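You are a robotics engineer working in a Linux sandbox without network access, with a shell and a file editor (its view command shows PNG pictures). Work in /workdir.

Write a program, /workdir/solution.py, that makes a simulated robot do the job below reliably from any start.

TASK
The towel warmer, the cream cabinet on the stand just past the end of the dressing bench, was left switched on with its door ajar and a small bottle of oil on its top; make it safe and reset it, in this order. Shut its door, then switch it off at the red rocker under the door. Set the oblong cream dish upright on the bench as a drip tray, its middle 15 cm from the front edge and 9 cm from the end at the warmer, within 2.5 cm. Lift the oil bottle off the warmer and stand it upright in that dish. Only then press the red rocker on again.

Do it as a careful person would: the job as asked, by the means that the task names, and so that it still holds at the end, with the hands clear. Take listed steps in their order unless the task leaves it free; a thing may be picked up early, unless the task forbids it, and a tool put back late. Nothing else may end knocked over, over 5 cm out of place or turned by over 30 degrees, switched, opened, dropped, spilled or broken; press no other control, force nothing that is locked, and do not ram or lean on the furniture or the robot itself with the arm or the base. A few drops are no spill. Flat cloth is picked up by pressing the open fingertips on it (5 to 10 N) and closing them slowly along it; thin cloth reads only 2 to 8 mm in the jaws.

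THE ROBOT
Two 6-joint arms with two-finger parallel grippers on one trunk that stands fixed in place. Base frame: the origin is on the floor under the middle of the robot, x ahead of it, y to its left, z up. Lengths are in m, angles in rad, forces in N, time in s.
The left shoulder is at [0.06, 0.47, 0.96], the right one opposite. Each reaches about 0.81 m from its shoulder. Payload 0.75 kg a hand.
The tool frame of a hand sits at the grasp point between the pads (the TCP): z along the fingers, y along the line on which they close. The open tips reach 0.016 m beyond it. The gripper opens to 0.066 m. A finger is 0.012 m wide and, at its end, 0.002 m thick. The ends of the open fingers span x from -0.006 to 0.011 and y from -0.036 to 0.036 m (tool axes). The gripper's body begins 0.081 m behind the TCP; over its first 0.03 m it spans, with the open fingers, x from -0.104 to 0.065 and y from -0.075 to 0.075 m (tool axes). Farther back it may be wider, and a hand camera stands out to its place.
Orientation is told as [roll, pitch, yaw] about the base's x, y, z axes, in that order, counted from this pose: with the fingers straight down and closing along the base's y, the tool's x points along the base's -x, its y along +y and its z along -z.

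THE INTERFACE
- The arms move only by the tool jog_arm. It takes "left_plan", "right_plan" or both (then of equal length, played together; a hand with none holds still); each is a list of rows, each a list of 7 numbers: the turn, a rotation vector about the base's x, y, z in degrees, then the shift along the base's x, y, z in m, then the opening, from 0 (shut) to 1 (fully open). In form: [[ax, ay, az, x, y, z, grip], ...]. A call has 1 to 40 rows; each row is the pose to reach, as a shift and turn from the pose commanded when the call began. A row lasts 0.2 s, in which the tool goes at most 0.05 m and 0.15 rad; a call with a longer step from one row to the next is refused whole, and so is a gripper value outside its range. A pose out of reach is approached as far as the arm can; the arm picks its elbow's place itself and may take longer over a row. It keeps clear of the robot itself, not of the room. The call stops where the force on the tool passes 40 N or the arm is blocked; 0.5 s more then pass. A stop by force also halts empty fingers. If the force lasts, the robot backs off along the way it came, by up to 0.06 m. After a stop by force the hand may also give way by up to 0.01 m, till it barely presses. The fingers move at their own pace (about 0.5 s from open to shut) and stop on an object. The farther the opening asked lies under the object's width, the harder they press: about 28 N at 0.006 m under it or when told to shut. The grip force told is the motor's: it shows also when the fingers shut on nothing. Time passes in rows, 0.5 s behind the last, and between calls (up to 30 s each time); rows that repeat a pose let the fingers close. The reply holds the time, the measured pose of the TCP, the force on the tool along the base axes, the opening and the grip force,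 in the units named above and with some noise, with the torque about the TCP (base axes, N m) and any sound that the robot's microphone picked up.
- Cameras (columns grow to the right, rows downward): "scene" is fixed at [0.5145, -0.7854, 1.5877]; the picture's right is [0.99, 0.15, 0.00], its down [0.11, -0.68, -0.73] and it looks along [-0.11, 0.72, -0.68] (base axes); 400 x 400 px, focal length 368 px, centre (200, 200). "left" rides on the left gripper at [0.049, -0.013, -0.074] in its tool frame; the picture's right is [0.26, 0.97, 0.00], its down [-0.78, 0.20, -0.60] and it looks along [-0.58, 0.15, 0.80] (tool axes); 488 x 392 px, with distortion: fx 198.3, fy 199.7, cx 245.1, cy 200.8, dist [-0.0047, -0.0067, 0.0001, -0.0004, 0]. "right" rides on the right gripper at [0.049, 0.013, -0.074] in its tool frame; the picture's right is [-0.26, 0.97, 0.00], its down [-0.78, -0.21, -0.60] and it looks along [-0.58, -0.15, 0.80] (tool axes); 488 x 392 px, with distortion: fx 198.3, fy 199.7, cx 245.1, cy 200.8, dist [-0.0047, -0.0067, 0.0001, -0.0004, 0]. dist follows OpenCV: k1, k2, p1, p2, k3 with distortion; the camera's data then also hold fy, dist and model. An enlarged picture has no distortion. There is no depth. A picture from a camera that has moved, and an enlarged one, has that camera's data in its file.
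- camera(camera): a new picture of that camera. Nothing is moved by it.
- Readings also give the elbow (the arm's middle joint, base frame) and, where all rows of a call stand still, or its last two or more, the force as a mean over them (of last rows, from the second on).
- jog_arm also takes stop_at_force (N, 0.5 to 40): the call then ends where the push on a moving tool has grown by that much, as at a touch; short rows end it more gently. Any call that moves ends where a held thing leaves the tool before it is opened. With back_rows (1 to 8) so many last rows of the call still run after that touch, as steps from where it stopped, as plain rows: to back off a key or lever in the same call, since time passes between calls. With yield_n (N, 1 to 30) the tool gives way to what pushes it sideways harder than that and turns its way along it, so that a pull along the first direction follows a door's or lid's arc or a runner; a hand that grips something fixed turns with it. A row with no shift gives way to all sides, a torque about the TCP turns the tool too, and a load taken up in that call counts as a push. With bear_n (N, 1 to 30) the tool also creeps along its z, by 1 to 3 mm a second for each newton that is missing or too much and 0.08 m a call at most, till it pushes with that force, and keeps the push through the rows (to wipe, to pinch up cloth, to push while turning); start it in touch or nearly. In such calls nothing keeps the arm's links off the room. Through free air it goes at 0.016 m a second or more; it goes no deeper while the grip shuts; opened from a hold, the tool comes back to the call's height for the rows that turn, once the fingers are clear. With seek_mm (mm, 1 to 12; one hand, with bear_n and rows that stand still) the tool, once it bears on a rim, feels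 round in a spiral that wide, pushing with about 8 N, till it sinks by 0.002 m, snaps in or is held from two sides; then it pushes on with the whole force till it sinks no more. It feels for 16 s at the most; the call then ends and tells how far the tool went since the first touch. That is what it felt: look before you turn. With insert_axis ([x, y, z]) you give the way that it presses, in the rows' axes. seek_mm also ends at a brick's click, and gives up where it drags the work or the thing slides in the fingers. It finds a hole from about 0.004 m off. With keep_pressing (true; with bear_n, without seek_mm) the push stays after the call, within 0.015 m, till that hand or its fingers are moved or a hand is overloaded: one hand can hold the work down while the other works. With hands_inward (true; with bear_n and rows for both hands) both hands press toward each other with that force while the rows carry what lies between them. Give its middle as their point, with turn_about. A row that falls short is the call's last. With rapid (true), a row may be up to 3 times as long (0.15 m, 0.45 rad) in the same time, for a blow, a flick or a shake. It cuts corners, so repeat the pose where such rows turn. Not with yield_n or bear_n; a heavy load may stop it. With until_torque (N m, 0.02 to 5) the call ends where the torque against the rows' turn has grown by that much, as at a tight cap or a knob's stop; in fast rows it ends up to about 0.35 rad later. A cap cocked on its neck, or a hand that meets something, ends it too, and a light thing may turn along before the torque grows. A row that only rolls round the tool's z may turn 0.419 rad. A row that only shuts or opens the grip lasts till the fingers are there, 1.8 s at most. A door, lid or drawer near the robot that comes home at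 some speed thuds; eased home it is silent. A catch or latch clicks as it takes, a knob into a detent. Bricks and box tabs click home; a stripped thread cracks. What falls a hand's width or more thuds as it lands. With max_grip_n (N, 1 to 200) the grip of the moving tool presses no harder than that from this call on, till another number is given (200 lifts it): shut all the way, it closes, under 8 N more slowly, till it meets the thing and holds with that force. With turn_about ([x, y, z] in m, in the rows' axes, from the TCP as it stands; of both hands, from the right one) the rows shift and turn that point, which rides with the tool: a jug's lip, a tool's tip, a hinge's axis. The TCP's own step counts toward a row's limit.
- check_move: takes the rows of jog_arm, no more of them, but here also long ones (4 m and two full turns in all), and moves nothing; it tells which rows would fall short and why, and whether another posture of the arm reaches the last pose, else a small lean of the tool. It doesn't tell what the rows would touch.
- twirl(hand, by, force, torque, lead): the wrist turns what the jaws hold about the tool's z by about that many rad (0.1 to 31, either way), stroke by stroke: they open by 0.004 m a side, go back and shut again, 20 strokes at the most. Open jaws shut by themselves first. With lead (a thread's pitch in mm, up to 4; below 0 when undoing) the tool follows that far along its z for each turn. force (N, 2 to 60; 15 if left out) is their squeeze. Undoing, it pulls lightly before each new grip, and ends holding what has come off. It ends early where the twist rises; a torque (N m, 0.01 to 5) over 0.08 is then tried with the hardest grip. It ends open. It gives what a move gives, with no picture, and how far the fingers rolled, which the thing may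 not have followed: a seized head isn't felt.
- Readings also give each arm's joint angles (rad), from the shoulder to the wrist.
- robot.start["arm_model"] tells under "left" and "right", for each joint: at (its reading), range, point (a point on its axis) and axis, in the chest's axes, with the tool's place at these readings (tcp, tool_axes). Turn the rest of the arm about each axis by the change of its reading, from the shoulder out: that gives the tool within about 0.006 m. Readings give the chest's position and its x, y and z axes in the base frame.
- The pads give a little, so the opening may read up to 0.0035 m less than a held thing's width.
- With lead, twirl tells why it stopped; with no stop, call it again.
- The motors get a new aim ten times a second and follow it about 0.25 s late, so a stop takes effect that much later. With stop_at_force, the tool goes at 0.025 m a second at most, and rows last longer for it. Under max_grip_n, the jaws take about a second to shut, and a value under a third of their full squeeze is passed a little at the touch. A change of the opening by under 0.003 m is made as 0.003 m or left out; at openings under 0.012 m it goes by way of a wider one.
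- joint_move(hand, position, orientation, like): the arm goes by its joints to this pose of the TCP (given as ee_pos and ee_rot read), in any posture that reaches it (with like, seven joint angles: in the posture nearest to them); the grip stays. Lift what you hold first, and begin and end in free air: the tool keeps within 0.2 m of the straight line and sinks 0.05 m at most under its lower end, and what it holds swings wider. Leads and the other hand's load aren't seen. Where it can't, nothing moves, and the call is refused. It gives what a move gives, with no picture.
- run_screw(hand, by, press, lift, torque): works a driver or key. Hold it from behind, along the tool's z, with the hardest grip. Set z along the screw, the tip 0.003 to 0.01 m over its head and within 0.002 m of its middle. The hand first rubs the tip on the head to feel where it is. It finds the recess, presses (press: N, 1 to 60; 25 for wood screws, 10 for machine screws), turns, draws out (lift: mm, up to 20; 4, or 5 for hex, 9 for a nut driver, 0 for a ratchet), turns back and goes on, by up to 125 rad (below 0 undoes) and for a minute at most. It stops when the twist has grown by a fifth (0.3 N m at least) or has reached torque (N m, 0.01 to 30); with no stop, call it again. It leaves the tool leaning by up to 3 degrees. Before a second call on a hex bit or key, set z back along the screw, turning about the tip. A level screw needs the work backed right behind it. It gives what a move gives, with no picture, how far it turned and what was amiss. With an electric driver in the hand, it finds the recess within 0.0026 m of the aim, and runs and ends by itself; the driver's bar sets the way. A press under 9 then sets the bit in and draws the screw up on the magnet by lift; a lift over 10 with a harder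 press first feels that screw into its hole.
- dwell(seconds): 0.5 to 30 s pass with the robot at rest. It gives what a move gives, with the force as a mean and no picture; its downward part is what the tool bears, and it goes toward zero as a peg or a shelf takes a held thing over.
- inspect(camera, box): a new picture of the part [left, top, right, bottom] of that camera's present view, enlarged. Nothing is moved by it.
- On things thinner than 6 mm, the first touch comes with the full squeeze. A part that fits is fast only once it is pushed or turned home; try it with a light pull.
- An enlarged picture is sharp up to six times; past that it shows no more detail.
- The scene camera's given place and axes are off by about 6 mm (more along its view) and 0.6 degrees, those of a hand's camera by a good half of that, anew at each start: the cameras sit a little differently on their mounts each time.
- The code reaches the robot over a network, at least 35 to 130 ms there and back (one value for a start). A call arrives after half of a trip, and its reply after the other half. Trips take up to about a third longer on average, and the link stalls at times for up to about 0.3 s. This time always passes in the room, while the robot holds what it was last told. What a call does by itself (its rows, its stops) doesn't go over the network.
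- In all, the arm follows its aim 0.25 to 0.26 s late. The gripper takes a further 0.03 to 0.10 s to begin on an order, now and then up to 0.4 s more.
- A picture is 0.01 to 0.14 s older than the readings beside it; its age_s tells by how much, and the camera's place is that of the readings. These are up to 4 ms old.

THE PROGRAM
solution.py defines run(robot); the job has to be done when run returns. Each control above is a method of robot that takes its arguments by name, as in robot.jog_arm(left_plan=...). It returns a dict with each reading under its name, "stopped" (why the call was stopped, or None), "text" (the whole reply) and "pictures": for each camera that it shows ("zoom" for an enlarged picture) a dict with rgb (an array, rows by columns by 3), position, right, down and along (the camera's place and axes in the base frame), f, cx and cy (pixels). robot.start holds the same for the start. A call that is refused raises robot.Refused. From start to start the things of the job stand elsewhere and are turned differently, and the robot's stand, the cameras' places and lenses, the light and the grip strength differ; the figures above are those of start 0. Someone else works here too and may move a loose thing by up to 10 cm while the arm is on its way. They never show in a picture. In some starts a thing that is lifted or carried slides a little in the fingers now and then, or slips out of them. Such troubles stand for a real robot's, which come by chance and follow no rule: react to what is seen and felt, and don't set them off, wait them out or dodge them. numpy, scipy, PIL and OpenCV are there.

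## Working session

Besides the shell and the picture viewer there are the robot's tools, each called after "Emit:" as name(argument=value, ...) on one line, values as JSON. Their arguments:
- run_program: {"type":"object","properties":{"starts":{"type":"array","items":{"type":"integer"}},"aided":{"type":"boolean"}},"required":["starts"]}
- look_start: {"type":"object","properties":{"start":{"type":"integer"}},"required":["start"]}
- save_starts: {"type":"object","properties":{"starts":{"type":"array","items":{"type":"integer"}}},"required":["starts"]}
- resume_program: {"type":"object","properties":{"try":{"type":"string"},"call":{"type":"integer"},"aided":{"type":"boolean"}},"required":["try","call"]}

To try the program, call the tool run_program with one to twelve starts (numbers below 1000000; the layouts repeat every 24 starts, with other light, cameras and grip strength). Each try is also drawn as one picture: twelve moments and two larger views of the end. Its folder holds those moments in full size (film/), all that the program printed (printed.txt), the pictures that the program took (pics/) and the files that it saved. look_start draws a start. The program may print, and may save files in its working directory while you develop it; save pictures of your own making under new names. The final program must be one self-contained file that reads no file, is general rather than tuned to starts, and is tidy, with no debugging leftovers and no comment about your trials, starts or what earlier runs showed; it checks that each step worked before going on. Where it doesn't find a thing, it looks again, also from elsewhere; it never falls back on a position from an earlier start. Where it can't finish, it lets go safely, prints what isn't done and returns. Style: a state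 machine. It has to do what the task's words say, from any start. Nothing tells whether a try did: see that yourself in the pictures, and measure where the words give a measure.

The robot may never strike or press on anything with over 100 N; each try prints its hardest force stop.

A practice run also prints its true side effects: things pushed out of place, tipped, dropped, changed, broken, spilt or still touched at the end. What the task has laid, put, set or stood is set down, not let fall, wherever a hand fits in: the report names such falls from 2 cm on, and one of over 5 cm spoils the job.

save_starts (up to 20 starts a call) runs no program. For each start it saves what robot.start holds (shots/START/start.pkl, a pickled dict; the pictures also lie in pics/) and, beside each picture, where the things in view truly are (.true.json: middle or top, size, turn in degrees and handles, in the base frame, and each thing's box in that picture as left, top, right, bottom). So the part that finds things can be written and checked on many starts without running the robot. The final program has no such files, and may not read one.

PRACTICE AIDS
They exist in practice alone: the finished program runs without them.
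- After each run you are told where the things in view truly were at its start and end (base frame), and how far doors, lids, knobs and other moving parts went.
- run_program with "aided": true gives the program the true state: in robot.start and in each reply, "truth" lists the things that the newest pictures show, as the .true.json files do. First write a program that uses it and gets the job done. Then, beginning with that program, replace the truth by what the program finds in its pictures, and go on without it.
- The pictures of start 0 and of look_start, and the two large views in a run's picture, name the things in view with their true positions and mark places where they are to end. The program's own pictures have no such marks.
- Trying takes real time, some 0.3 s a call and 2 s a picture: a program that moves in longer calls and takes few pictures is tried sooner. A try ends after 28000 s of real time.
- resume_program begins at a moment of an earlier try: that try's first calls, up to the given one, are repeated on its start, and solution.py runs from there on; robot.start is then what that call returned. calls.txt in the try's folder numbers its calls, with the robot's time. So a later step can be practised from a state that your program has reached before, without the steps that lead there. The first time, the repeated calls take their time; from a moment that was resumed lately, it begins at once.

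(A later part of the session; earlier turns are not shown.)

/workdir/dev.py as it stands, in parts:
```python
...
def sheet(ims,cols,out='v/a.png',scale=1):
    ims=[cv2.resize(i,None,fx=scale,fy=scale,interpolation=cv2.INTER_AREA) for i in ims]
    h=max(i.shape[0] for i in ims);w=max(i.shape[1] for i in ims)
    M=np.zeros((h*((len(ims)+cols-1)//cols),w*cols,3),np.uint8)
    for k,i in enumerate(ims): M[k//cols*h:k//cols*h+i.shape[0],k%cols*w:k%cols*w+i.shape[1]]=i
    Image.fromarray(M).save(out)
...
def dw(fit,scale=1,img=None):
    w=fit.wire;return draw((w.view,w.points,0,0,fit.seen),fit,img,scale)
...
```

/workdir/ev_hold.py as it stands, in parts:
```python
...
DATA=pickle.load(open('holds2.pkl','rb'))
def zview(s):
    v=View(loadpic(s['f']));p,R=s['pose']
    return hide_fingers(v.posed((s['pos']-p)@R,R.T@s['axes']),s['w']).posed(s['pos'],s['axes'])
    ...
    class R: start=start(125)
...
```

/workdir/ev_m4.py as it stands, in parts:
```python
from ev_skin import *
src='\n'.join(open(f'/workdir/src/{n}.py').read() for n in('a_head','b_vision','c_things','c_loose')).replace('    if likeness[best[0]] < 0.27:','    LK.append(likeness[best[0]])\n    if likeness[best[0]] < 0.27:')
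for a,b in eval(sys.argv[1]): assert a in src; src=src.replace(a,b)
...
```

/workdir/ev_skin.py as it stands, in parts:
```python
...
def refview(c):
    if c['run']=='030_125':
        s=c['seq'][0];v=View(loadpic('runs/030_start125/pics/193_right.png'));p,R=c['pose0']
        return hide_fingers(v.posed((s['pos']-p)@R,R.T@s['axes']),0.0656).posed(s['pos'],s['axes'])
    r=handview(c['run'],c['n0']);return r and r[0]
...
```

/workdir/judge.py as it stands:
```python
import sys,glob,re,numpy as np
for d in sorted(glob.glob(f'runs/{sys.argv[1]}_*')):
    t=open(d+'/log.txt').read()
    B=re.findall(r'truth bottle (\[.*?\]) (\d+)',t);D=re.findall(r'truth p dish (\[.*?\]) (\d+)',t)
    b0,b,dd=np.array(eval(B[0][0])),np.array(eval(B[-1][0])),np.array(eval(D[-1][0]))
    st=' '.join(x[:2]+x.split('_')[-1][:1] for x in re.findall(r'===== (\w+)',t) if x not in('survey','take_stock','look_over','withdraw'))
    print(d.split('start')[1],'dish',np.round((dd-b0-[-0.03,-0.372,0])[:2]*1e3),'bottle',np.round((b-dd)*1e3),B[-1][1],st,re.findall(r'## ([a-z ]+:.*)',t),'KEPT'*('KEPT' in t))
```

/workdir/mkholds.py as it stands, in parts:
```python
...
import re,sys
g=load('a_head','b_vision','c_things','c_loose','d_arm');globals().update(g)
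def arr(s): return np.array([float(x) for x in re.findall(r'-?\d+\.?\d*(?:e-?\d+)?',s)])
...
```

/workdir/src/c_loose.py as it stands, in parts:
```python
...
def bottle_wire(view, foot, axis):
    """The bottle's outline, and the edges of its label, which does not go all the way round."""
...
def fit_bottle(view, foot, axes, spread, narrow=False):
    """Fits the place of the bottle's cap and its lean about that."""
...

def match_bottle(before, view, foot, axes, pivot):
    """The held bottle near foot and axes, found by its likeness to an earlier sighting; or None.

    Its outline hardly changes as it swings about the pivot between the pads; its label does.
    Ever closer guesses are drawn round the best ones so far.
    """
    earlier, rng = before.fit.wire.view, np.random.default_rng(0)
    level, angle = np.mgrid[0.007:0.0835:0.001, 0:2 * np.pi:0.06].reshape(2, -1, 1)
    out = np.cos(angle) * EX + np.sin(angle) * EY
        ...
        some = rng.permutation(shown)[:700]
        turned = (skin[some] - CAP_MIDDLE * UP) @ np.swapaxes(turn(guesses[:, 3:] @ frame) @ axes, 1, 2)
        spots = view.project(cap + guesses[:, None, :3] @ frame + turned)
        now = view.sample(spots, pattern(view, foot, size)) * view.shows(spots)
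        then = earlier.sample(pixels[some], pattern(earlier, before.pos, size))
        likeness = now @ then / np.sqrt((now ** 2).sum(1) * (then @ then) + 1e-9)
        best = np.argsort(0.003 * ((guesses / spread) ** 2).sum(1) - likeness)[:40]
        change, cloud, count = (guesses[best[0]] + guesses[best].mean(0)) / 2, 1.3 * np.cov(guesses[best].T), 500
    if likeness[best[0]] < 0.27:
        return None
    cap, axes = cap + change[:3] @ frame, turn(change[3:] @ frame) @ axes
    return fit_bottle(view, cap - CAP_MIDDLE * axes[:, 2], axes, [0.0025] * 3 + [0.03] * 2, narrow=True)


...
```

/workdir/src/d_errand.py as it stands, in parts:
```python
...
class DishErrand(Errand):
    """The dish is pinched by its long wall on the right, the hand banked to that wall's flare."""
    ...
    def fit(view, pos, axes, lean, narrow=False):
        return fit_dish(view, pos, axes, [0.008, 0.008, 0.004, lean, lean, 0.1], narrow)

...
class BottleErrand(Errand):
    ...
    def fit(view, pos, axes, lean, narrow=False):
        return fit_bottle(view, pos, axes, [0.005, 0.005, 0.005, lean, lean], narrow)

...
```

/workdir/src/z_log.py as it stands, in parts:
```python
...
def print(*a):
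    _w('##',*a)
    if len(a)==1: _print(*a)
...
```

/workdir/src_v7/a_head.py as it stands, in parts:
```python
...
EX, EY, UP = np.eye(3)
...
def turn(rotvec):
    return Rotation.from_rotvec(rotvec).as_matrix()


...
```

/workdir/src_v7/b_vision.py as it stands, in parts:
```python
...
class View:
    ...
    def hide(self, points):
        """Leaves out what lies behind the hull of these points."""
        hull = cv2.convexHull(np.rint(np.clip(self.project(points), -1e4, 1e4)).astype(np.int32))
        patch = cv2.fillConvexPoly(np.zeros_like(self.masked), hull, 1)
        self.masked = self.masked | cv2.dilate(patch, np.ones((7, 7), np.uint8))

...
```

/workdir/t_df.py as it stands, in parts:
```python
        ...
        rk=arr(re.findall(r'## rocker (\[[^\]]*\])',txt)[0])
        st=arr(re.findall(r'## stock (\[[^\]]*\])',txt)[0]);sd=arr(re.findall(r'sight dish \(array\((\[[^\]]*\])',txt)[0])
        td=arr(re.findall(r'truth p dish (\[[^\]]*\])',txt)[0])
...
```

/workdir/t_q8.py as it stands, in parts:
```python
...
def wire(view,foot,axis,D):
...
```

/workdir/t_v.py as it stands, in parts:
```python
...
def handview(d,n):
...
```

Emit:
run_program(starts=[125,78,33,32,73,63,75,44,86,77,61,1012], aided=true)

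```text
start 125: the program ran to its end; ended at 260 s after 241 calls; force stops 0; side effects: none; picture: runs/034_start125/film.png
truly, at the start (base frame, m): towel warmer door middle [0.438, 0.443, 0.999], turned to 25.0 degrees (shut 0.0, open 110.0); soap dish middle [0.602, -0.167, 0.862], turned 180.0 degrees; dressing bench top top [0.79, -0.71, 0.85], turned -180.0 degrees; oil dropper bottle middle [0.58, 0.34, 1.18], turned 180.0 degrees; lid middle [0.58, 0.34, 1.214], turned -180.0 degrees
truly, at the end (base frame, m): towel warmer door middle [0.527, 0.429, 0.999], turned to 0.0 degrees (shut 0.0, open 110.0); towel warmer switch middle [0.528, 0.28, 0.834], turned to 7.0 degrees (shut -7.0, open 7.0); soap dish middle [0.556, -0.029, 0.862], turned -180.0 degrees; oil dropper bottle middle [0.558, -0.031, 0.899], turned 138.0 degrees
truly, parts that move: towel warmer door turns from 0 (shut) to 110 (open) degrees: 25 at the start, 0 to 25 on the way, 0 at the end; towel warmer switch turns from -7 (shut) to 7 (open) degrees: 7 at the start, -7 to 7 on the way, 7 at the end; bench top left drawer slides from 0 (shut) to 430 (open) mm: 0 at the start, 0 to 0 on the way, 0 at the end
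done

start 78: the program ran to its end; ended at 261 s after 237 calls; force stops 0; side effects: none; picture: runs/034_start78/film.png
truly, at the start (base frame, m): towel warmer door middle [0.538, 0.343, 0.999], turned to 25.0 degrees (shut 0.0, open 110.0); soap dish middle [0.558, -0.358, 0.862], turned 180.0 degrees; dressing bench top top [0.89, -0.81, 0.85], turned -180.0 degrees; oil dropper bottle middle [0.68, 0.24, 1.18], turned 180.0 degrees; lid middle [0.68, 0.24, 1.214], turned -180.0 degrees
truly, at the end (base frame, m): towel warmer door middle [0.627, 0.329, 0.999], turned to 0.0 degrees (shut 0.0, open 110.0); towel warmer switch middle [0.628, 0.18, 0.834], turned to 7.0 degrees (shut -7.0, open 7.0); soap dish middle [0.648, -0.127, 0.862], turned -179.0 degrees; oil dropper bottle middle [0.648, -0.128, 0.899], turned 145.0 degrees
truly, parts that move: towel warmer door turns from 0 (shut) to 110 (open) degrees: 25 at the start, 0 to 25 on the way, 0 at the end; towel warmer switch turns from -7 (shut) to 7 (open) degrees: 7 at the start, -7 to 7 on the way, 7 at the end; bench top left drawer slides from 0 (shut) to 430 (open) mm: 0 at the start, 0 to 0 on the way, 0 at the end
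set the dish: the right arm was stopped in row 3 (right hand): the held thing left the tool; the commanded pose is now the measured one
take stock: the dish has left the fingers
done

start 33: the program ran to its end; ended at 306 s after 263 calls; force stops 0; side effects: none; picture: runs/034_start33/film.png
truly, at the start (base frame, m): towel warmer door middle [0.538, 0.293, 0.999], turned to 25.0 degrees (shut 0.0, open 110.0); soap dish middle [0.545, -0.335, 0.862], turned -180.0 degrees; dressing bench top top [0.89, -0.86, 0.85], turned -180.0 degrees; oil dropper bottle middle [0.68, 0.19, 1.18], turned 180.0 degrees
truly, at the end (base frame, m): towel warmer door middle [0.627, 0.279, 0.999], turned to 0.0 degrees (shut 0.0, open 110.0); towel warmer switch middle [0.628, 0.13, 0.834], turned to 7.0 degrees (shut -7.0, open 7.0); soap dish middle [0.652, -0.184, 0.862], turned -180.0 degrees; oil dropper bottle middle [0.651, -0.185, 0.899], turned 145.0 degrees
truly, parts that move: towel warmer door turns from 0 (shut) to 110 (open) degrees: 25 at the start, 0 to 25 on the way, 0 at the end; towel warmer switch turns from -7 (shut) to 7 (open) degrees: 7 at the start, -7 to 7 on the way, 7 at the end; bench top left drawer slides from 0 (shut) to 430 (open) mm: 0 at the start, 0 to 0 on the way, 0 at the end
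set the dish: the right arm was stopped in row 3 (right hand): the held thing left the tool; the commanded pose is now the measured one
take stock: the dish has left the fingers
done

start 32: the program ran to its end; ended at 267 s after 232 calls; force stops 0; side effects: none; picture: runs/034_start32/film.png
truly, at the start (base frame, m): towel warmer door middle [0.488, 0.393, 0.999], turned to 25.0 degrees (shut 0.0, open 110.0); soap dish middle [0.559, -0.288, 0.862], turned 180.0 degrees; dressing bench top top [0.84, -0.76, 0.85], turned -180.0 degrees; oil dropper bottle middle [0.63, 0.29, 1.18], turned 180.0 degrees; lid middle [0.63, 0.29, 1.214], turned -180.0 degrees
truly, at the end (base frame, m): towel warmer door middle [0.577, 0.379, 0.999], turned to 0.0 degrees (shut 0.0, open 110.0); towel warmer switch middle [0.578, 0.23, 0.834], turned to 7.0 degrees (shut -7.0, open 7.0); soap dish middle [0.599, -0.083, 0.862], turned -180.0 degrees; oil dropper bottle middle [0.599, -0.085, 0.899], turned 141.0 degrees
truly, parts that move: towel warmer door turns from 0 (shut) to 110 (open) degrees: 25 at the start, 0 to 25 on the way, 0 at the end; towel warmer switch turns from -7 (shut) to 7 (open) degrees: 7 at the start, -7 to 7 on the way, 7 at the end; bench top left drawer slides from 0 (shut) to 430 (open) mm: 0 at the start, 0 to 0 on the way, 0 at the end
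done

start 73: the program ran to its end; ended at 284 s after 271 calls; force stops 0; side effects: none; picture: runs/034_start73/film.png
truly, at the start (base frame, m): towel warmer door middle [0.388, 0.293, 0.999], turned to 25.0 degrees (shut 0.0, open 110.0); soap dish middle [0.468, -0.259, 0.862], turned 180.0 degrees; dressing bench top top [0.74, -0.86, 0.85], turned -180.0 degrees; oil dropper bottle middle [0.53, 0.19, 1.18], turned 180.0 degrees; lid middle [0.53, 0.19, 1.214], turned -180.0 degrees; rubber duck middle [0.629, -0.51, 0.888], turned -140.0 degrees
truly, at the end (base frame, m): towel warmer door middle [0.477, 0.279, 0.999], turned to 0.0 degrees (shut 0.0, open 110.0); towel warmer switch middle [0.478, 0.13, 0.834], turned to 7.0 degrees (shut -7.0, open 7.0); soap dish middle [0.501, -0.181, 0.862], turned -179.0 degrees; dressing bench top top [0.74, -0.86, 0.85], turned -180.0 degrees; oil dropper bottle middle [0.5, -0.18, 0.899], turned 139.0 degrees
truly, parts that move: towel warmer door turns from 0 (shut) to 110 (open) degrees: 25 at the start, 0 to 25 on the way, 0 at the end; towel warmer switch turns from -7 (shut) to 7 (open) degrees: 7 at the start, -7 to 7 on the way, 7 at the end; bench top left drawer slides from 0 (shut) to 430 (open) mm: 0 at the start, 0 to 0 on the way, 0 at the end
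done

start 63: the program ran to its end; ended at 276 s after 251 calls; force stops 0; side effects: none; picture: runs/034_start63/film.png
truly, at the start (base frame, m): towel warmer door middle [0.488, 0.393, 0.999], turned to 25.0 degrees (shut 0.0, open 110.0); soap dish middle [0.662, -0.259, 0.862], turned 180.0 degrees; dressing bench top top [0.84, -0.76, 0.85], turned -180.0 degrees; oil dropper bottle middle [0.63, 0.29, 1.18], turned 180.0 degrees; lid middle [0.63, 0.29, 1.214], turned -180.0 degrees
truly, at the end (base frame, m): towel warmer door middle [0.577, 0.379, 0.999], turned to 0.0 degrees (shut 0.0, open 110.0); towel warmer switch middle [0.578, 0.23, 0.834], turned to 7.0 degrees (shut -7.0, open 7.0); soap dish middle [0.605, -0.08, 0.862], turned -180.0 degrees; oil dropper bottle middle [0.603, -0.079, 0.899], turned 142.0 degrees
truly, parts that move: towel warmer door turns from 0 (shut) to 110 (open) degrees: 25 at the start, 0 to 25 on the way, 0 at the end; towel warmer switch turns from -7 (shut) to 7 (open) degrees: 7 at the start, -7 to 7 on the way, 7 at the end; bench top left drawer slides from 0 (shut) to 430 (open) mm: 0 at the start, 0 to 0 on the way, 0 at the end
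done

start 75: the program ran to its end; ended at 259 s after 238 calls; force stops 0; side effects: none; picture: runs/034_start75/film.png
truly, at the start (base frame, m): towel warmer door middle [0.388, 0.293, 0.999], turned to 25.0 degrees (shut 0.0, open 110.0); soap dish middle [0.417, -0.188, 0.862], turned 180.0 degrees; oil dropper bottle middle [0.53, 0.19, 1.18], turned 180.0 degrees; lid middle [0.53, 0.19, 1.214], turned -180.0 degrees
truly, at the end (base frame, m): towel warmer door middle [0.477, 0.279, 0.999], turned to 0.0 degrees (shut 0.0, open 110.0); towel warmer switch middle [0.478, 0.13, 0.834], turned to 7.0 degrees (shut -7.0, open 7.0); soap dish middle [0.503, -0.182, 0.862], turned 180.0 degrees; oil dropper bottle middle [0.502, -0.182, 0.899], turned 139.0 degrees
truly, parts that move: towel warmer door turns from 0 (shut) to 110 (open) degrees: 25 at the start, 0 to 25 on the way, 0 at the end; towel warmer switch turns from -7 (shut) to 7 (open) degrees: 7 at the start, -7 to 7 on the way, 7 at the end; bench top left drawer slides from 0 (shut) to 430 (open) mm: 0 at the start, 0 to 0 on the way, 0 at the end
done

start 44: the program ran to its end; ended at 280 s after 223 calls; force stops 0; side effects: bath oil tipped; bath oil was dropped, not set down; picture: runs/034_start44/film.png
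truly, at the start (base frame, m): towel warmer door middle [0.538, 0.293, 0.999], turned to 25.0 degrees (shut 0.0, open 110.0); soap dish middle [0.693, -0.356, 0.862], turned 180.0 degrees; dressing bench top top [0.89, -0.86, 0.85], turned -180.0 degrees; oil dropper bottle middle [0.68, 0.19, 1.18], turned 180.0 degrees
truly, at the end (base frame, m): towel warmer door middle [0.627, 0.279, 0.999], turned to 0.0 degrees (shut 0.0, open 110.0); soap dish middle [0.653, -0.182, 0.862], turned 179.0 degrees
truly, parts that move: towel warmer door turns from 0 (shut) to 110 (open) degrees: 25 at the start, 0 to 25 on the way, 0 at the end; towel warmer switch turns from -7 (shut) to 7 (open) degrees: 7 at the start, -7 to 7 on the way, -7 at the end; bench top left drawer slides from 0 (shut) to 430 (open) mm: 0 at the start, 0 to 0 on the way, 0 at the end
fetch the bottle: the left arm was stopped in row 17 (left hand): the held thing left the tool; the commanded pose is now the measured one
take stock: the bottle has left the fingers
take stock: the bottle is not found standing
take stock: the bottle is not found standing
not done: stand the bottle, switch on

start 86: the program ran to its end; ended at 363 s after 299 calls; force stops 0; side effects: none; picture: runs/034_start86/film.png
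truly, at the start (base frame, m): towel warmer door middle [0.438, 0.443, 0.999], turned to 25.0 degrees (shut 0.0, open 110.0); soap dish middle [0.604, -0.256, 0.862], turned 180.0 degrees; dressing bench top top [0.79, -0.71, 0.85], turned -180.0 degrees; oil dropper bottle middle [0.58, 0.34, 1.18], turned 180.0 degrees; lid middle [0.58, 0.34, 1.214], turned -180.0 degrees
truly, at the end (base frame, m): towel warmer door middle [0.527, 0.429, 0.999], turned to 0.0 degrees (shut 0.0, open 110.0); towel warmer switch middle [0.528, 0.28, 0.834], turned to 7.0 degrees (shut -7.0, open 7.0); soap dish middle [0.552, -0.034, 0.862], turned -179.0 degrees; oil dropper bottle middle [0.553, -0.034, 0.899], turned 134.0 degrees
truly, parts that move: towel warmer door turns from 0 (shut) to 110 (open) degrees: 25 at the start, 0 to 25 on the way, 0 at the end; towel warmer switch turns from -7 (shut) to 7 (open) degrees: 7 at the start, -7 to 7 on the way, 7 at the end; bench top left drawer slides from 0 (shut) to 430 (open) mm: 0 at the start, 0 to 0 on the way, 0 at the end
stand the bottle: the dish has moved
done

start 77: the program ran to its end; ended at 257 s after 231 calls; force stops 0; side effects: none; picture: runs/034_start77/film.png
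truly, at the start (base frame, m): towel warmer door middle [0.438, 0.443, 0.999], turned to 25.0 degrees (shut 0.0, open 110.0); soap dish middle [0.602, -0.167, 0.862], turned 180.0 degrees; dressing bench top top [0.79, -0.71, 0.85], turned -180.0 degrees; oil dropper bottle middle [0.58, 0.34, 1.18], turned 180.0 degrees; lid middle [0.58, 0.34, 1.214], turned -180.0 degrees
truly, at the end (base frame, m): towel warmer door middle [0.527, 0.429, 0.999], turned to 0.0 degrees (shut 0.0, open 110.0); towel warmer switch middle [0.528, 0.28, 0.834], turned to 7.0 degrees (shut -7.0, open 7.0); soap dish middle [0.556, -0.033, 0.862], turned 180.0 degrees; oil dropper bottle middle [0.557, -0.034, 0.899], turned 138.0 degrees
truly, parts that move: towel warmer door turns from 0 (shut) to 110 (open) degrees: 25 at the start, 0 to 25 on the way, 0 at the end; towel warmer switch turns from -7 (shut) to 7 (open) degrees: 7 at the start, -7 to 7 on the way, 7 at the end; bench top left drawer slides from 0 (shut) to 430 (open) mm: 0 at the start, 0 to 0 on the way, 0 at the end
done

start 61: the program ran to its end; ended at 298 s after 264 calls; force stops 0; side effects: none; picture: runs/034_start61/film.png
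truly, at the start (base frame, m): towel warmer door middle [0.388, 0.293, 0.999], turned to 25.0 degrees (shut 0.0, open 110.0); soap dish middle [0.458, -0.288, 0.862], turned 180.0 degrees; oil dropper bottle middle [0.53, 0.19, 1.18], turned 180.0 degrees; lid middle [0.53, 0.19, 1.214], turned -180.0 degrees
truly, at the end (base frame, m): towel warmer door middle [0.477, 0.279, 0.999], turned to 0.0 degrees (shut 0.0, open 110.0); towel warmer switch middle [0.478, 0.13, 0.834], turned to 7.0 degrees (shut -7.0, open 7.0); soap dish middle [0.506, -0.184, 0.862], turned -180.0 degrees; oil dropper bottle middle [0.506, -0.184, 0.899], turned 141.0 degrees
truly, parts that move: towel warmer door turns from 0 (shut) to 110 (open) degrees: 25 at the start, 0 to 25 on the way, 0 at the end; towel warmer switch turns from -7 (shut) to 7 (open) degrees: 7 at the start, -7 to 7 on the way, 7 at the end; bench top left drawer slides from 0 (shut) to 430 (open) mm: 0 at the start, 0 to 0 on the way, 0 at the end
done

start 1012: the program ran to its end; ended at 272 s after 241 calls; force stops 0; side effects: none; picture: runs/034_start1012/film.png
truly, at the start (base frame, m): towel warmer door middle [0.438, 0.443, 0.999], turned to 25.0 degrees (shut 0.0, open 110.0); soap dish middle [0.482, -0.242, 0.862], turned 180.0 degrees; dressing bench top top [0.79, -0.71, 0.85], turned -180.0 degrees; oil dropper bottle middle [0.58, 0.34, 1.18], turned 180.0 degrees; lid middle [0.58, 0.34, 1.214], turned -180.0 degrees
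truly, at the end (base frame, m): towel warmer door middle [0.527, 0.429, 0.999], turned to 0.0 degrees (shut 0.0, open 110.0); towel warmer switch middle [0.528, 0.28, 0.834], turned to 7.0 degrees (shut -7.0, open 7.0); soap dish middle [0.555, -0.036, 0.862], turned 180.0 degrees; oil dropper bottle middle [0.554, -0.036, 0.899], turned 135.0 degrees
truly, parts that move: towel warmer door turns from 0 (shut) to 110 (open) degrees: 25 at the start, 0 to 25 on the way, 0 at the end; towel warmer switch turns from -7 (shut) to 7 (open) degrees: 7 at the start, -7 to 7 on the way, 7 at the end; bench top left drawer slides from 0 (shut) to 430 (open) mm: 0 at the start, 0 to 0 on the way, 0 at the end
done
```

```bash
cd /workdir; python judge.py 034; python t_sl.py 034; for s in 44; do grep -B22 -A6 "left the tool" runs/034_start$s/log.txt | head -34 | cut -c1-230; done; echo; grep -B12 -A3 "left the tool" runs/034_start78/log.txt | head -18 | cut -c1-200; echo; grep -B14 -A2 "dish has moved" runs/034_start86/log.txt | cut -c1-200
```

```text
1012 dish [ 5. -4.] bottle [-1.  0. 37.] 1 shd swo sed feb stb swo [] 
125 dish [6. 3.] bottle [ 2. -2. 37.] 0 shd swo sed feb stb swo [] 
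32 dish [-1. -1.] bottle [ 0. -2. 37.] 0 shd swo sed feb stb swo [] 
33 dish [ 2. -2.] bottle [-1. -1. 37.] 1 shd swo sed sed feb stb swo ['set the dish: the right arm was stopped in row 3 (right hand): the held thing left the tool; the commanded pose is now the measured one', 'take stock: the dish has left the fingers'] 
44 dish [3. 0.] bottle [-375.   33. -846.] 90 shd swo sed feb ['fetch the bottle: the left arm was stopped in row 17 (left hand): the held thing left the tool; the commanded pose is now the measured one', 'take stock: the bottle has left the fingers', 'take stock: the bottle is not found standing', 'take stock: the bottle is not found standing', 'not done: stand the bottle, switch on'] 
61 dish [ 6. -2.] bottle [ 0.  0. 37.] 0 shd swo sed feb stb swo [] 
63 dish [5. 2.] bottle [-2.  1. 37.] 1 shd swo sed feb stb swo [] 
73 dish [1. 1.] bottle [-1.  1. 37.] 0 shd swo sed feb stb swo [] 
75 dish [3. 0.] bottle [-1.  0. 37.] 0 shd swo sed feb stb swo [] 
77 dish [ 6. -1.] bottle [ 1. -1. 37.] 0 shd swo sed feb stb swo [] 
78 dish [-2.  5.] bottle [ 0. -1. 37.] 0 shd swo sed feb stb swo ['set the dish: the right arm was stopped in row 3 (right hand): the held thing left the tool; the commanded pose is now the measured one', 'take stock: the dish has left the fingers'] KEPT
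86 dish [ 2. -2.] bottle [ 1.  0. 37.] 0 shd swo sed feb stb stb swo ['stand the bottle: the dish has moved'] 
034_start1012 fetch_bottle 117 dz [0, 1, 1, -2, -2, -3, -2, -2, -2, -2] tilt [1, 1, 0, 1, 1, 1, 1, 1, 1, 1] w [0.0192, 0.0194] 
034_start125 fetch_bottle 125 dz [0, 0, -3, -3, -2, -3, -2, -3, -3, -3, -3, -4] tilt [1, 1, 1, 0, 1, 1, 1, 1, 1, 0, 0, 1] w [0.0194, 0.0203] 
034_start32 stand_bottle 164 dz [0, 0, 0, -2, -1, -1, 0, -1, 0, -1, -1, -1] tilt [1, 4, 6, 0, 1, 1, 1, 1, 1, 0, 0, 1] w [0.0198, 0.0203] 
034_start33 set_dish 84 dz [0, -15, -16] tilt [0, 0, 1] w [0.003, 0.0034, 0.0061] LEFT
034_start33 stand_bottle 192 dz [0, 0, 0, 0, 0, -1, 0, -1, 0, -1, 0] tilt [0, 1, 1, 1, 2, 2, 1, 1, 1, 1, 3] w [0.0232, 0.0236, 0.0243] 
034_start44 fetch_bottle 128 dz [0, 1, -9] tilt [1, 2, 6] w [0.0194, 0.0209] LEFT
034_start61 stand_bottle 176 dz [0, 0, -1, 1, -3, -2, -2, -2, -1] tilt [1, 1, 2, 0, 3, 1, 1, 1, 1] w [0.0192, 0.0196] 
034_start78 set_dish 93 dz [0, -14, -16, -15, -24, -22] tilt [0, 1, 3, 3, 13, 10] w [0.0031, 0.0035] LEFT
[120] look left off=[-0.5 -0.  -0.   2.1 -0.7 -1.5]
[120] sight bottle (array([0.6817, 0.1931, 1.1396]), -0.0, 1.0, 3.8)
[121] t=131.2 l grip p=[0.5758 0.2341 1.2152]  w=0.0655 F=[12.0, -5.2, 4.5] 
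[122] t=133.0 l glide p=[0.6407 0.2154 1.213 ] err=[ 1.5  2.5 -0.6] rot=1.1 w=0.0655 F=[-18.3, 7.9, -7.3] 
[123] follow bottle (array([0.6821, 0.1941, 1.1402]), -0.0, 0.98, 3.7)
[124] t=134.3 l glide p=[0.6613 0.2017 1.2098] err=[-1.5 -1.5 -0.9] rot=0.9 w=0.0655 F=[-19.3, 6.8, -8.5] 
[125] follow bottle (array([0.6825, 0.1939, 1.1406]), -0.0, 0.92, 3.5)
[126] t=136.0 l glide p=[0.6837 0.1912 1.2074] err=[-1.  -2.1 -0.3] rot=1.7 w=0.0655 F=[-23.0, 8.4, -8.6] 
[127] follow bottle (array([0.6828, 0.1938, 1.1406]), -0.0, 0.73, 3.0)
      truth bottle [0.68, 0.189, 1.18] 1
      truth lid [0.68, 0.19, 1.215] 1
[128] t=138.7 l grip p=[0.6848 0.1927 1.2084]  w=0.0194 F=[-18.4, 9.6, -2.2] 
      truth bottle [0.678, 0.188, 1.192] 2
      truth lid [0.677, 0.189, 1.226] 2
[129] t=140.1 l glide p=[0.6821 0.1919 1.2196] err=[ 1.7 -0.4 -7.8] rot=1.1 w=0.0194 F=[17.3, -5.8, 1.6] 
      truth bottle [0.675, 0.189, 1.191] 6
      truth lid [0.672, 0.191, 1.225] 6
[130] t=141.0 l glide p=[0.6789 0.1921 1.2287] err=[-1.4 -0.2  1.3] rot=0.5 w=0.0209 F=[4.4, -1.6, -6.4] 
      truth bottle [0.675, 0.189, 1.19] 7
      truth lid [0.671, 0.191, 1.224] 7
[131] hold bottle d=[ 1.4 -2.6  1.8] turn=[-0.4 -4.  -1. ] up=[-0.064  0.038  0.997] foot=[0.6823 0.1908 1.1604]  
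      truth bottle [0.288, -0.145, 0.025] 74
[132] t=146.1 l glide p=[ 0.5276 -0.0024  1.232 ] err=[1.3 1.7 3.6] rot=0.3 w=0.0 F=[-4.2, 2.6, -4.8] stopped in row 17 (left hand): the held thing left the tool; the commanded pose is now the measured one heard: thud, thud
## fetch the bottle: the left arm was stopped in row 17 (left hand): the held thing left the tool; the commanded pose is now the measured one
## take stock: the bottle has left the fingers
===== take_stock
      truth bottle [0.278, -0.149, 0.016] 90
[134] t=151.1 l glide p=[0.2281 0.3006 1.1618] err=[-0.6  1.2  1.7] rot=0.5 w=0.0 F=[8.6, -6.3, 8.7] 
[141] t=157.0 r grip p=[ 0.1679 -0.6798  1.1659]  w=0.0659 F=[-0.8, 4.0, -4.3] 
[143] t=163.3 r glide p=[ 0.5957 -0.205   1.0005] err=[-3.2  1.7 -1.5] rot=0.7 w=0.0659 F=[-15.4, -9.3, -3.4] 

[96] hold dish d=[ 9.3 -3.8 12.2] turn=[ 2.5 -0.3 -1.5] up=[-0.003  0.059  0.998] foot=[ 0.5603 -0.4285  0.849 ]  0.73
      truth p dish [0.566, -0.422, 0.879] 3
[97] t=97.9 r glide p=[ 0.5619 -0.477   0.9044] err=[-0.9 -0.3  0. ] rot=0.2 w=0.0031 F=[1.8, 0.7, -10.3] 
[98] hold dish d=[-0.2 -2.3  3.3] turn=[ 2.4 -0.8 -0.8] up=[-0.009  0.041  0.999] foot=[ 0.5631 -0.4297  0.8632]  0.66
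      truth p dish [0.645, -0.14, 0.87] 13
[99] t=104.9 r glide p=[ 0.6462 -0.1933  0.9043] err=[-2.1  1.2 -1.8] rot=0.8 w=0.0031 F=[-24.0, -9.8, -1.7] 
      truth p dish [0.645, -0.14, 0.87] 14
[100] hold dish d=[0. 0. 0.] turn=[0. 0. 0.] up=[0.007 0.004 1.   ] foot=[ 0.6454 -0.1446  0.8649] KEPT 0.42
      truth p dish [0.646, -0.141, 0.868] 10
[101] t=106.2 r glide p=[ 0.6472 -0.1955  0.8999] err=[-1.1 -1.  -2.3] rot=0.7 w=0.0031 F=[5.3, 3.0, 5.4] 
[102] hold dish d=[ 2.9 -6.4  6.9] turn=[ 7.3 -1.3 -5.6] up=[-0.022  0.162  0.986] foot=[ 0.6477 -0.1498  0.8511]  0.66
      truth p dish [0.648, -0.127, 0.862] 0
[103] t=108.3 r glide p=[ 0.6486 -0.1979  0.8994] err=[0.4 0.6 1.7] rot=0.7 w=0.0 F=[0.3, 0.0, -0.5] stopped in row 3 (right hand): the held thing left the tool; the commanded pose is now the measured
## set the dish: the right arm was stopped in row 3 (right hand): the held thing left the tool; the commanded pose is now the measured one
## take stock: the dish has left the fingers
===== take_stock
[105] t=113.1 r glide p=[ 0.2784 -0.3699  1.1627] err=[ 0.5 -0.6  2.7] rot=1.1 w=0.0 F=[0.9, -2.3, -10.2] 

[173] t=200.2 r glide p=[0.4793 0.0017 0.9574] err=[0.1 2.2 0.6] rot=0.6 w=0.0196 F=[14.8, 17.1, -1.1] 
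      truth bottle [0.474, -0.002, 0.932] 1
      truth lid [0.474, -0.002, 0.967] 1
[174] hold bottle d=[ 0.5 -0.2  0.3] turn=[-0.  -0.2  0.4] up=[ 0.013 -0.006  1.   ] foot=[ 0.4754 -0.0025  0.8901]  
      truth bottle [0.474, -0.002, 0.932] 0
      truth lid [0.474, -0.002, 0.966] 1
      truth bottle [0.549, -0.034, 0.924] 1
      truth lid [0.549, -0.033, 0.958] 1
[176] t=203.4 r glide p=[ 0.555  -0.031   0.9485] err=[-3.  -0.5 -8.8] rot=1.2 w=0.0196 F=[-17.6, -15.4, -3.1] 
      truth bottle [0.554, -0.034, 0.939] 1
      truth lid [0.554, -0.034, 0.973] 1
[177] t=204.4 r glide p=[ 0.5592 -0.0315  0.9636] err=[ 1.1 -1.1  6.3] rot=1.1 w=0.0196 F=[2.6, 2.9, -7.0] 
[178] hold bottle d=[-0.4  0.1 -0.6] turn=[0.3 2.9 0.8] up=[0.025 0.02  0.999] foot=[ 0.5566 -0.0352  0.897 ]  
      truth lid [0.554, -0.034, 0.974] 1
## stand the bottle: the dish has moved
      truth bottle [0.546, -0.038, 0.921] 1
      truth lid [0.545, -0.038, 0.955] 1
```

View /workdir/runs/034_start44/film.png

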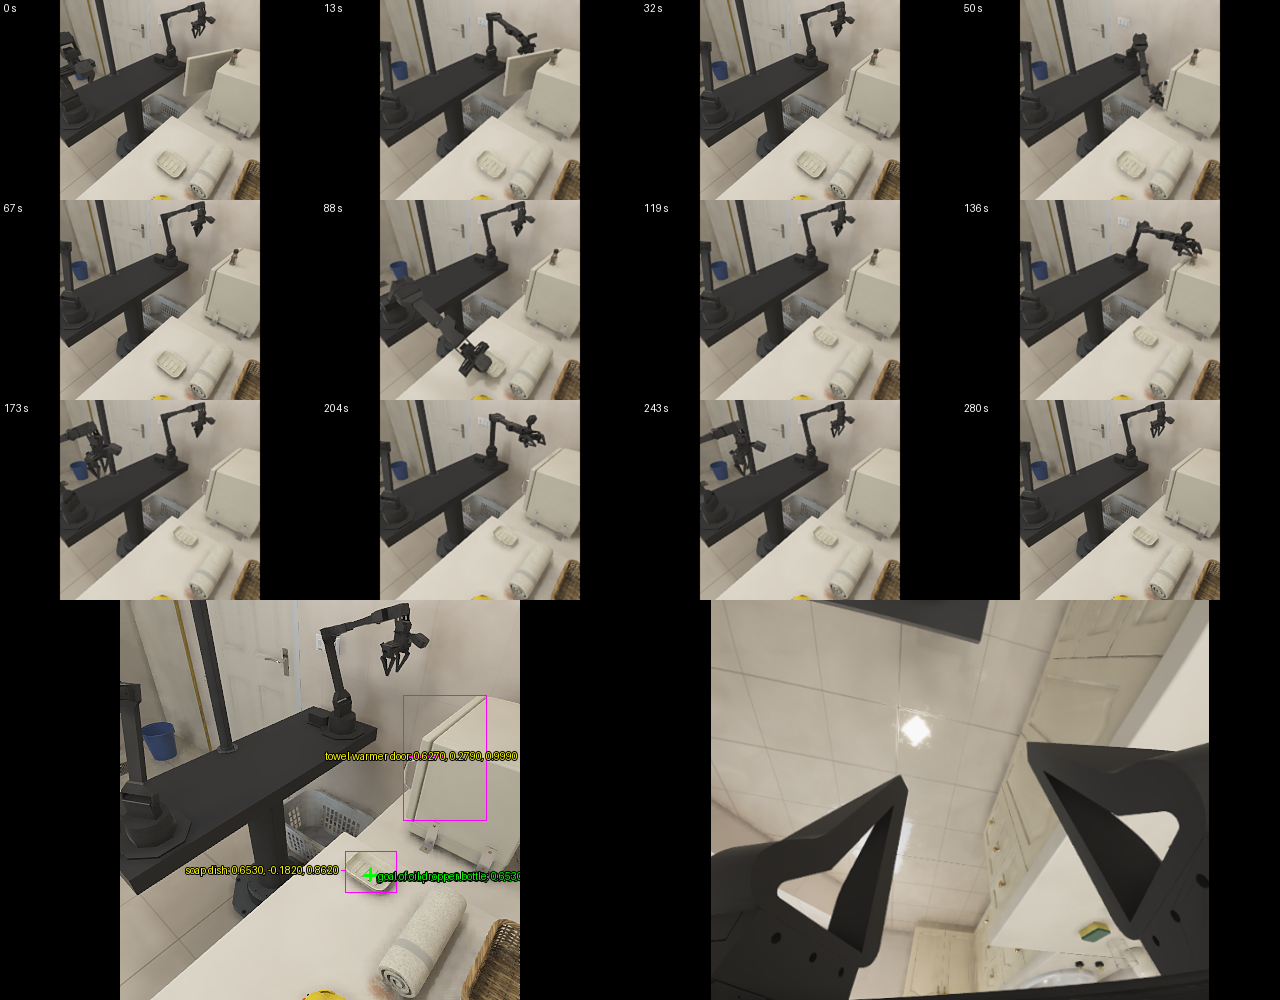

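```bash
cd /workdir; python mkholds.py 019 020 021 022 025 026 027 028 029 031 034; cat > t_h5.py <<'E'
from ev_skin import *
src='\n'.join(open(f'/workdir/src/{n}.py').read() for n in('a_head','b_vision','c_things','c_loose')).replace('    if likeness[best[0]] < 0.27:','    print("like",likeness[best[0]],change)\n    if likeness[best[0]] < 0.27:')
G={};exec(src,G)
ims=[]
k=[i for i,c in enumerate(DATA) if c['run'].endswith('034_start44')][0];c=DATA[k];v=refview(c)
for lean in (0,3):
    A=turn(np.radians(lean)*c['pose0'][1][:,1])
    for A in ((A,A.T) if lean else (A,)):
        for nr in (False,True):
            b=fit_bottle(v,c['foot0'],A,[.005]*3+[.01]*2,nr);print('ref',b.pos,b.axes[:,2],b.support,b.fit.hits.sum())
        p0,R0=c['pose0'];hold=(R0.T@(b.pos-p0),R0.T@b.axes);s=c['seq'][0];p,R=s['pose'];z=zview(s)
        r=G['match_bottle'](b,z,p+R@hold[0],R@hold[1],R[:,1]);print(r.pos,r.axes[:,2],r.support)
        ims+=[dw(b.fit),dw(r.fit)]
v,pose=handview('runs/034_start86',179)
v.hide(bottle_wire(v,np.array([0.5566,-0.0352,0.897]),UP).points)
L=[l for l in open('runs/034_start86/log.txt') if 'under' in l or 'sight dish' in l];print(L)
for nr in(False,True):
    D=DishErrand.fit(v,np.array([0.553,-0.034,0.85]),np.eye(3),0.01,nr);print(D.pos,D.support,D.fit.hits.sum(),D.fit.seen.sum(),D.fit.wire.usable.sum());ims.append(dw(D.fit))
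sheet(ims,4,scale=0.9)
E
python t_h5.py
```

```text
208 1109
left 513 [ 1.2  1.9  3.9  4.9  5.9 11.2]
right 596 [1.  1.5 1.9 2.1 2.4 9.2]
ref [0.6849 0.1934 1.1406] [-0.0001 -0.0051  1.    ] 0.9591836734693877 56
ref [0.6849 0.1934 1.1406] [-0.0004 -0.0049  1.    ] 0.9591836734693877 56
like 0.6551483 [-0.0022 -0.001  -0.0016 -0.0289 -0.0206  0.0179]
[0.6827 0.1908 1.1604] [-0.072   0.0384  0.9967] 0.8823529411764706
ref [0.6833 0.1938 1.1405] [ 0.0396 -0.0168  0.9991] 0.7083333333333334 41
ref [0.6833 0.1938 1.1405] [ 0.0395 -0.0168  0.9991] 0.7291666666666666 42
like 0.6280833 [-0.0022 -0.001  -0.0017 -0.0278 -0.0262  0.0171]
[0.6824 0.1908 1.1604] [-0.0666  0.0382  0.9971] 0.8823529411764706
ref [0.689  0.1919 1.1418] [-0.0452  0.015   0.9989] 0.7959183673469388 47
ref [0.6886 0.1921 1.1416] [-0.0442  0.0133  0.9989] 0.7959183673469388 46
like 0.64947426 [-0.0027 -0.001  -0.0017 -0.0306 -0.0306  0.0202]
[0.6832 0.1907 1.1606] [-0.0807  0.0393  0.996 ] 0.8787878787878788
['[74] sight dish (array([ 0.6031, -0.2499,  0.8477]), 0.001, 0.86, 0.0)\n', '[227] under foot=[ 0.555  -0.0365  0.8892] up=[0.007 0.014 1.   ] dish=[ 0.5562 -0.0355  0.8465] sup=0.41 miss=[-1.1 -1.  33.2]\n', '[240] under foot=[ 0.5561 -0.0357  0.8575] up=[-0.006 -0.012  1.   ] dish=[ 0.5544 -0.0356  0.8479] sup=0.63 miss=[ 1.7 -0.1  0.1]\n', '[254] sight dish (array([ 0.5557, -0.0352,  0.8475]), 0.019, 0.72, 0.0)\n', '[297] sight dish (array([ 0.5554, -0.0354,  0.8475]), 0.017, 0.71, 0.0)\n']
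[ 0.5547 -0.0349  0.8474] 0.3235294117647059 22 27 136
[ 0.5548 -0.0349  0.8474] 0.3235294117647059 22 27 136
```

View /workdir/v/a.png

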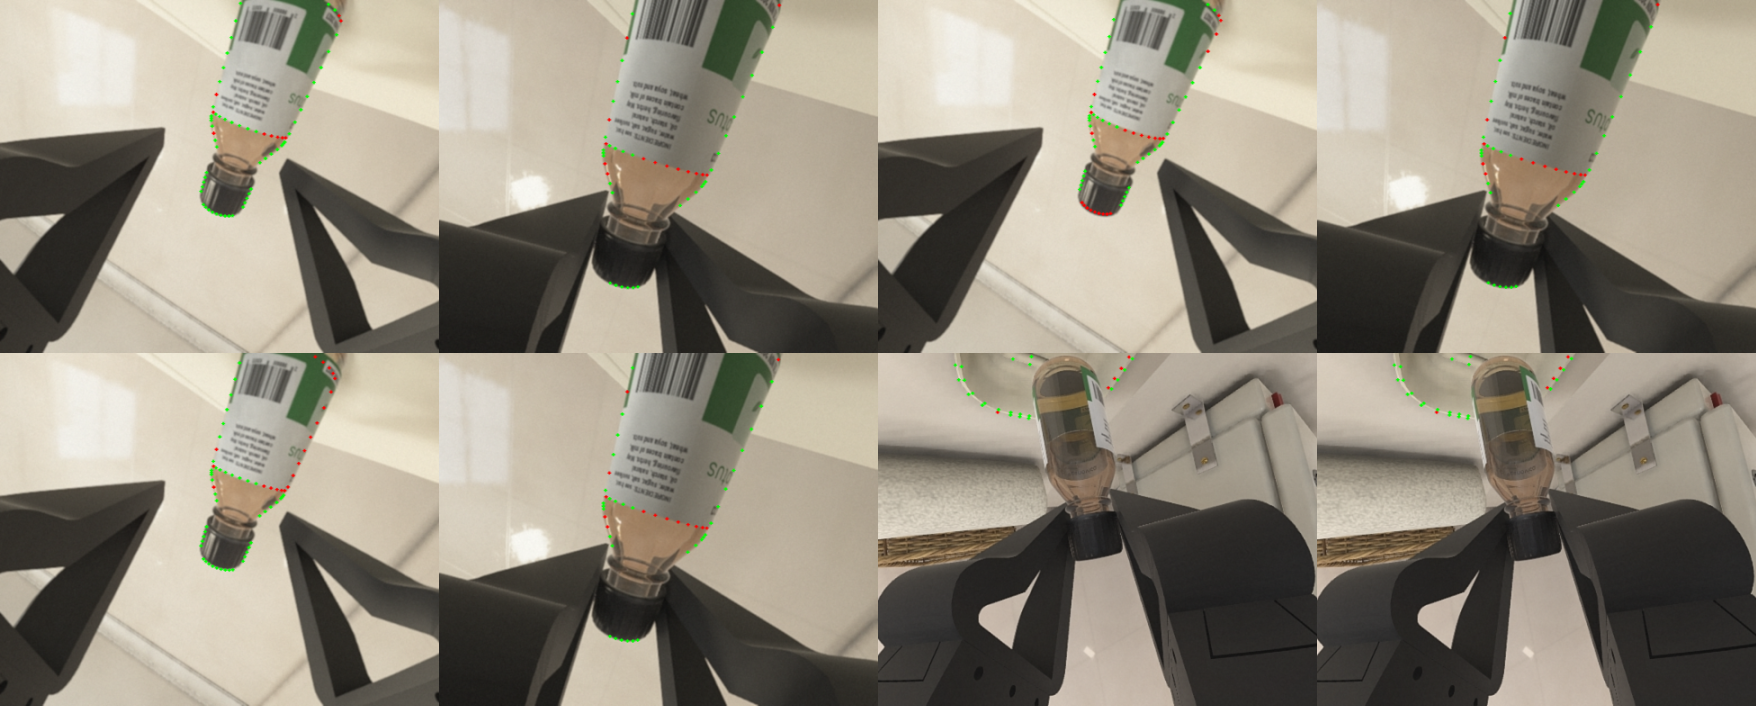

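```bash
cd /workdir; ls; wc -l src/*; cat mk.sh mkd.sh
```

```text
an1.py
an2.py
an3.py
an4.pkl
an4.py
an5.py
an6.py
an7.py
an8.py
ba.pkl
ba.py
ba2.py
ba3.py
ba4.py
dev.py
ev.py
ev2.py
ev3.py
ev4.py
ev_hold.py
ev_m.py
ev_m2.py
ev_m3.py
ev_m4.py
ev_skin.py
final_a.py
holds.pkl
holds2.pkl
hset
judge.py
mk.sh
mkd.sh
mkholds.py
mkset.py
mont.py
pics
rep.sh
rock.pkl
runs
set
sh_m3.py
shots
solution.py
src
src_v1
src_v2
src_v3
src_v4
src_v5
src_v6
src_v7
start0
t_125.py
t_61.py
t_75.py
t_78.py
t_b.py
t_burn.py
t_cal.py
t_df.py
t_door.py
t_door2.py
t_door3.py
t_door4.py
t_door5.py
t_ex.py
t_ex2.py
t_ex3.py
t_f.py
t_find.py
t_gain.py
t_gain2.py
t_h2.py
t_h3.py
t_h4.py
t_h5.py
t_lamp.py
t_lamp2.py
t_prof.py
t_q1.py
t_q2.py
t_q3.py
t_q4.py
t_q5.py
t_q6.py
t_q7.py
t_q8.py
t_q9.py
t_r1.py
t_r2.py
t_r3.py
t_r4.py
t_r5.py
t_r6.py
t_r7.py
t_room.py
t_rooms.py
t_rooms2.py
t_s1.py
t_s2.py
t_s3.py
t_s4.py
t_s5.py
t_s6.py
t_shots.py
t_sl.py
t_st.py
t_str.py
t_sure.py
t_sure2.py
t_tilt.py
t_v.py
t_v2.py
util.py
v
views.pkl
   52 src/a_head.py
  220 src/b_vision.py
  237 src/c_loose.py
   91 src/c_things.py
  321 src/d_arm.py
  216 src/d_errand.py
  322 src/e_job.py
  211 src/old_vision.py
   57 src/x_arm.py
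   38 src/x_exp.py
   40 src/x_run.py
    4 src/z_blind.py
   78 src/z_log.py
 1887 total
#!/bin/bash
cd /workdir/src; cat $(for n in "$@"; do echo $n.py; done) > ../solution.py
cd /workdir; ./mk.sh a_head b_vision c_things c_loose d_arm d_errand e_job z_log
```

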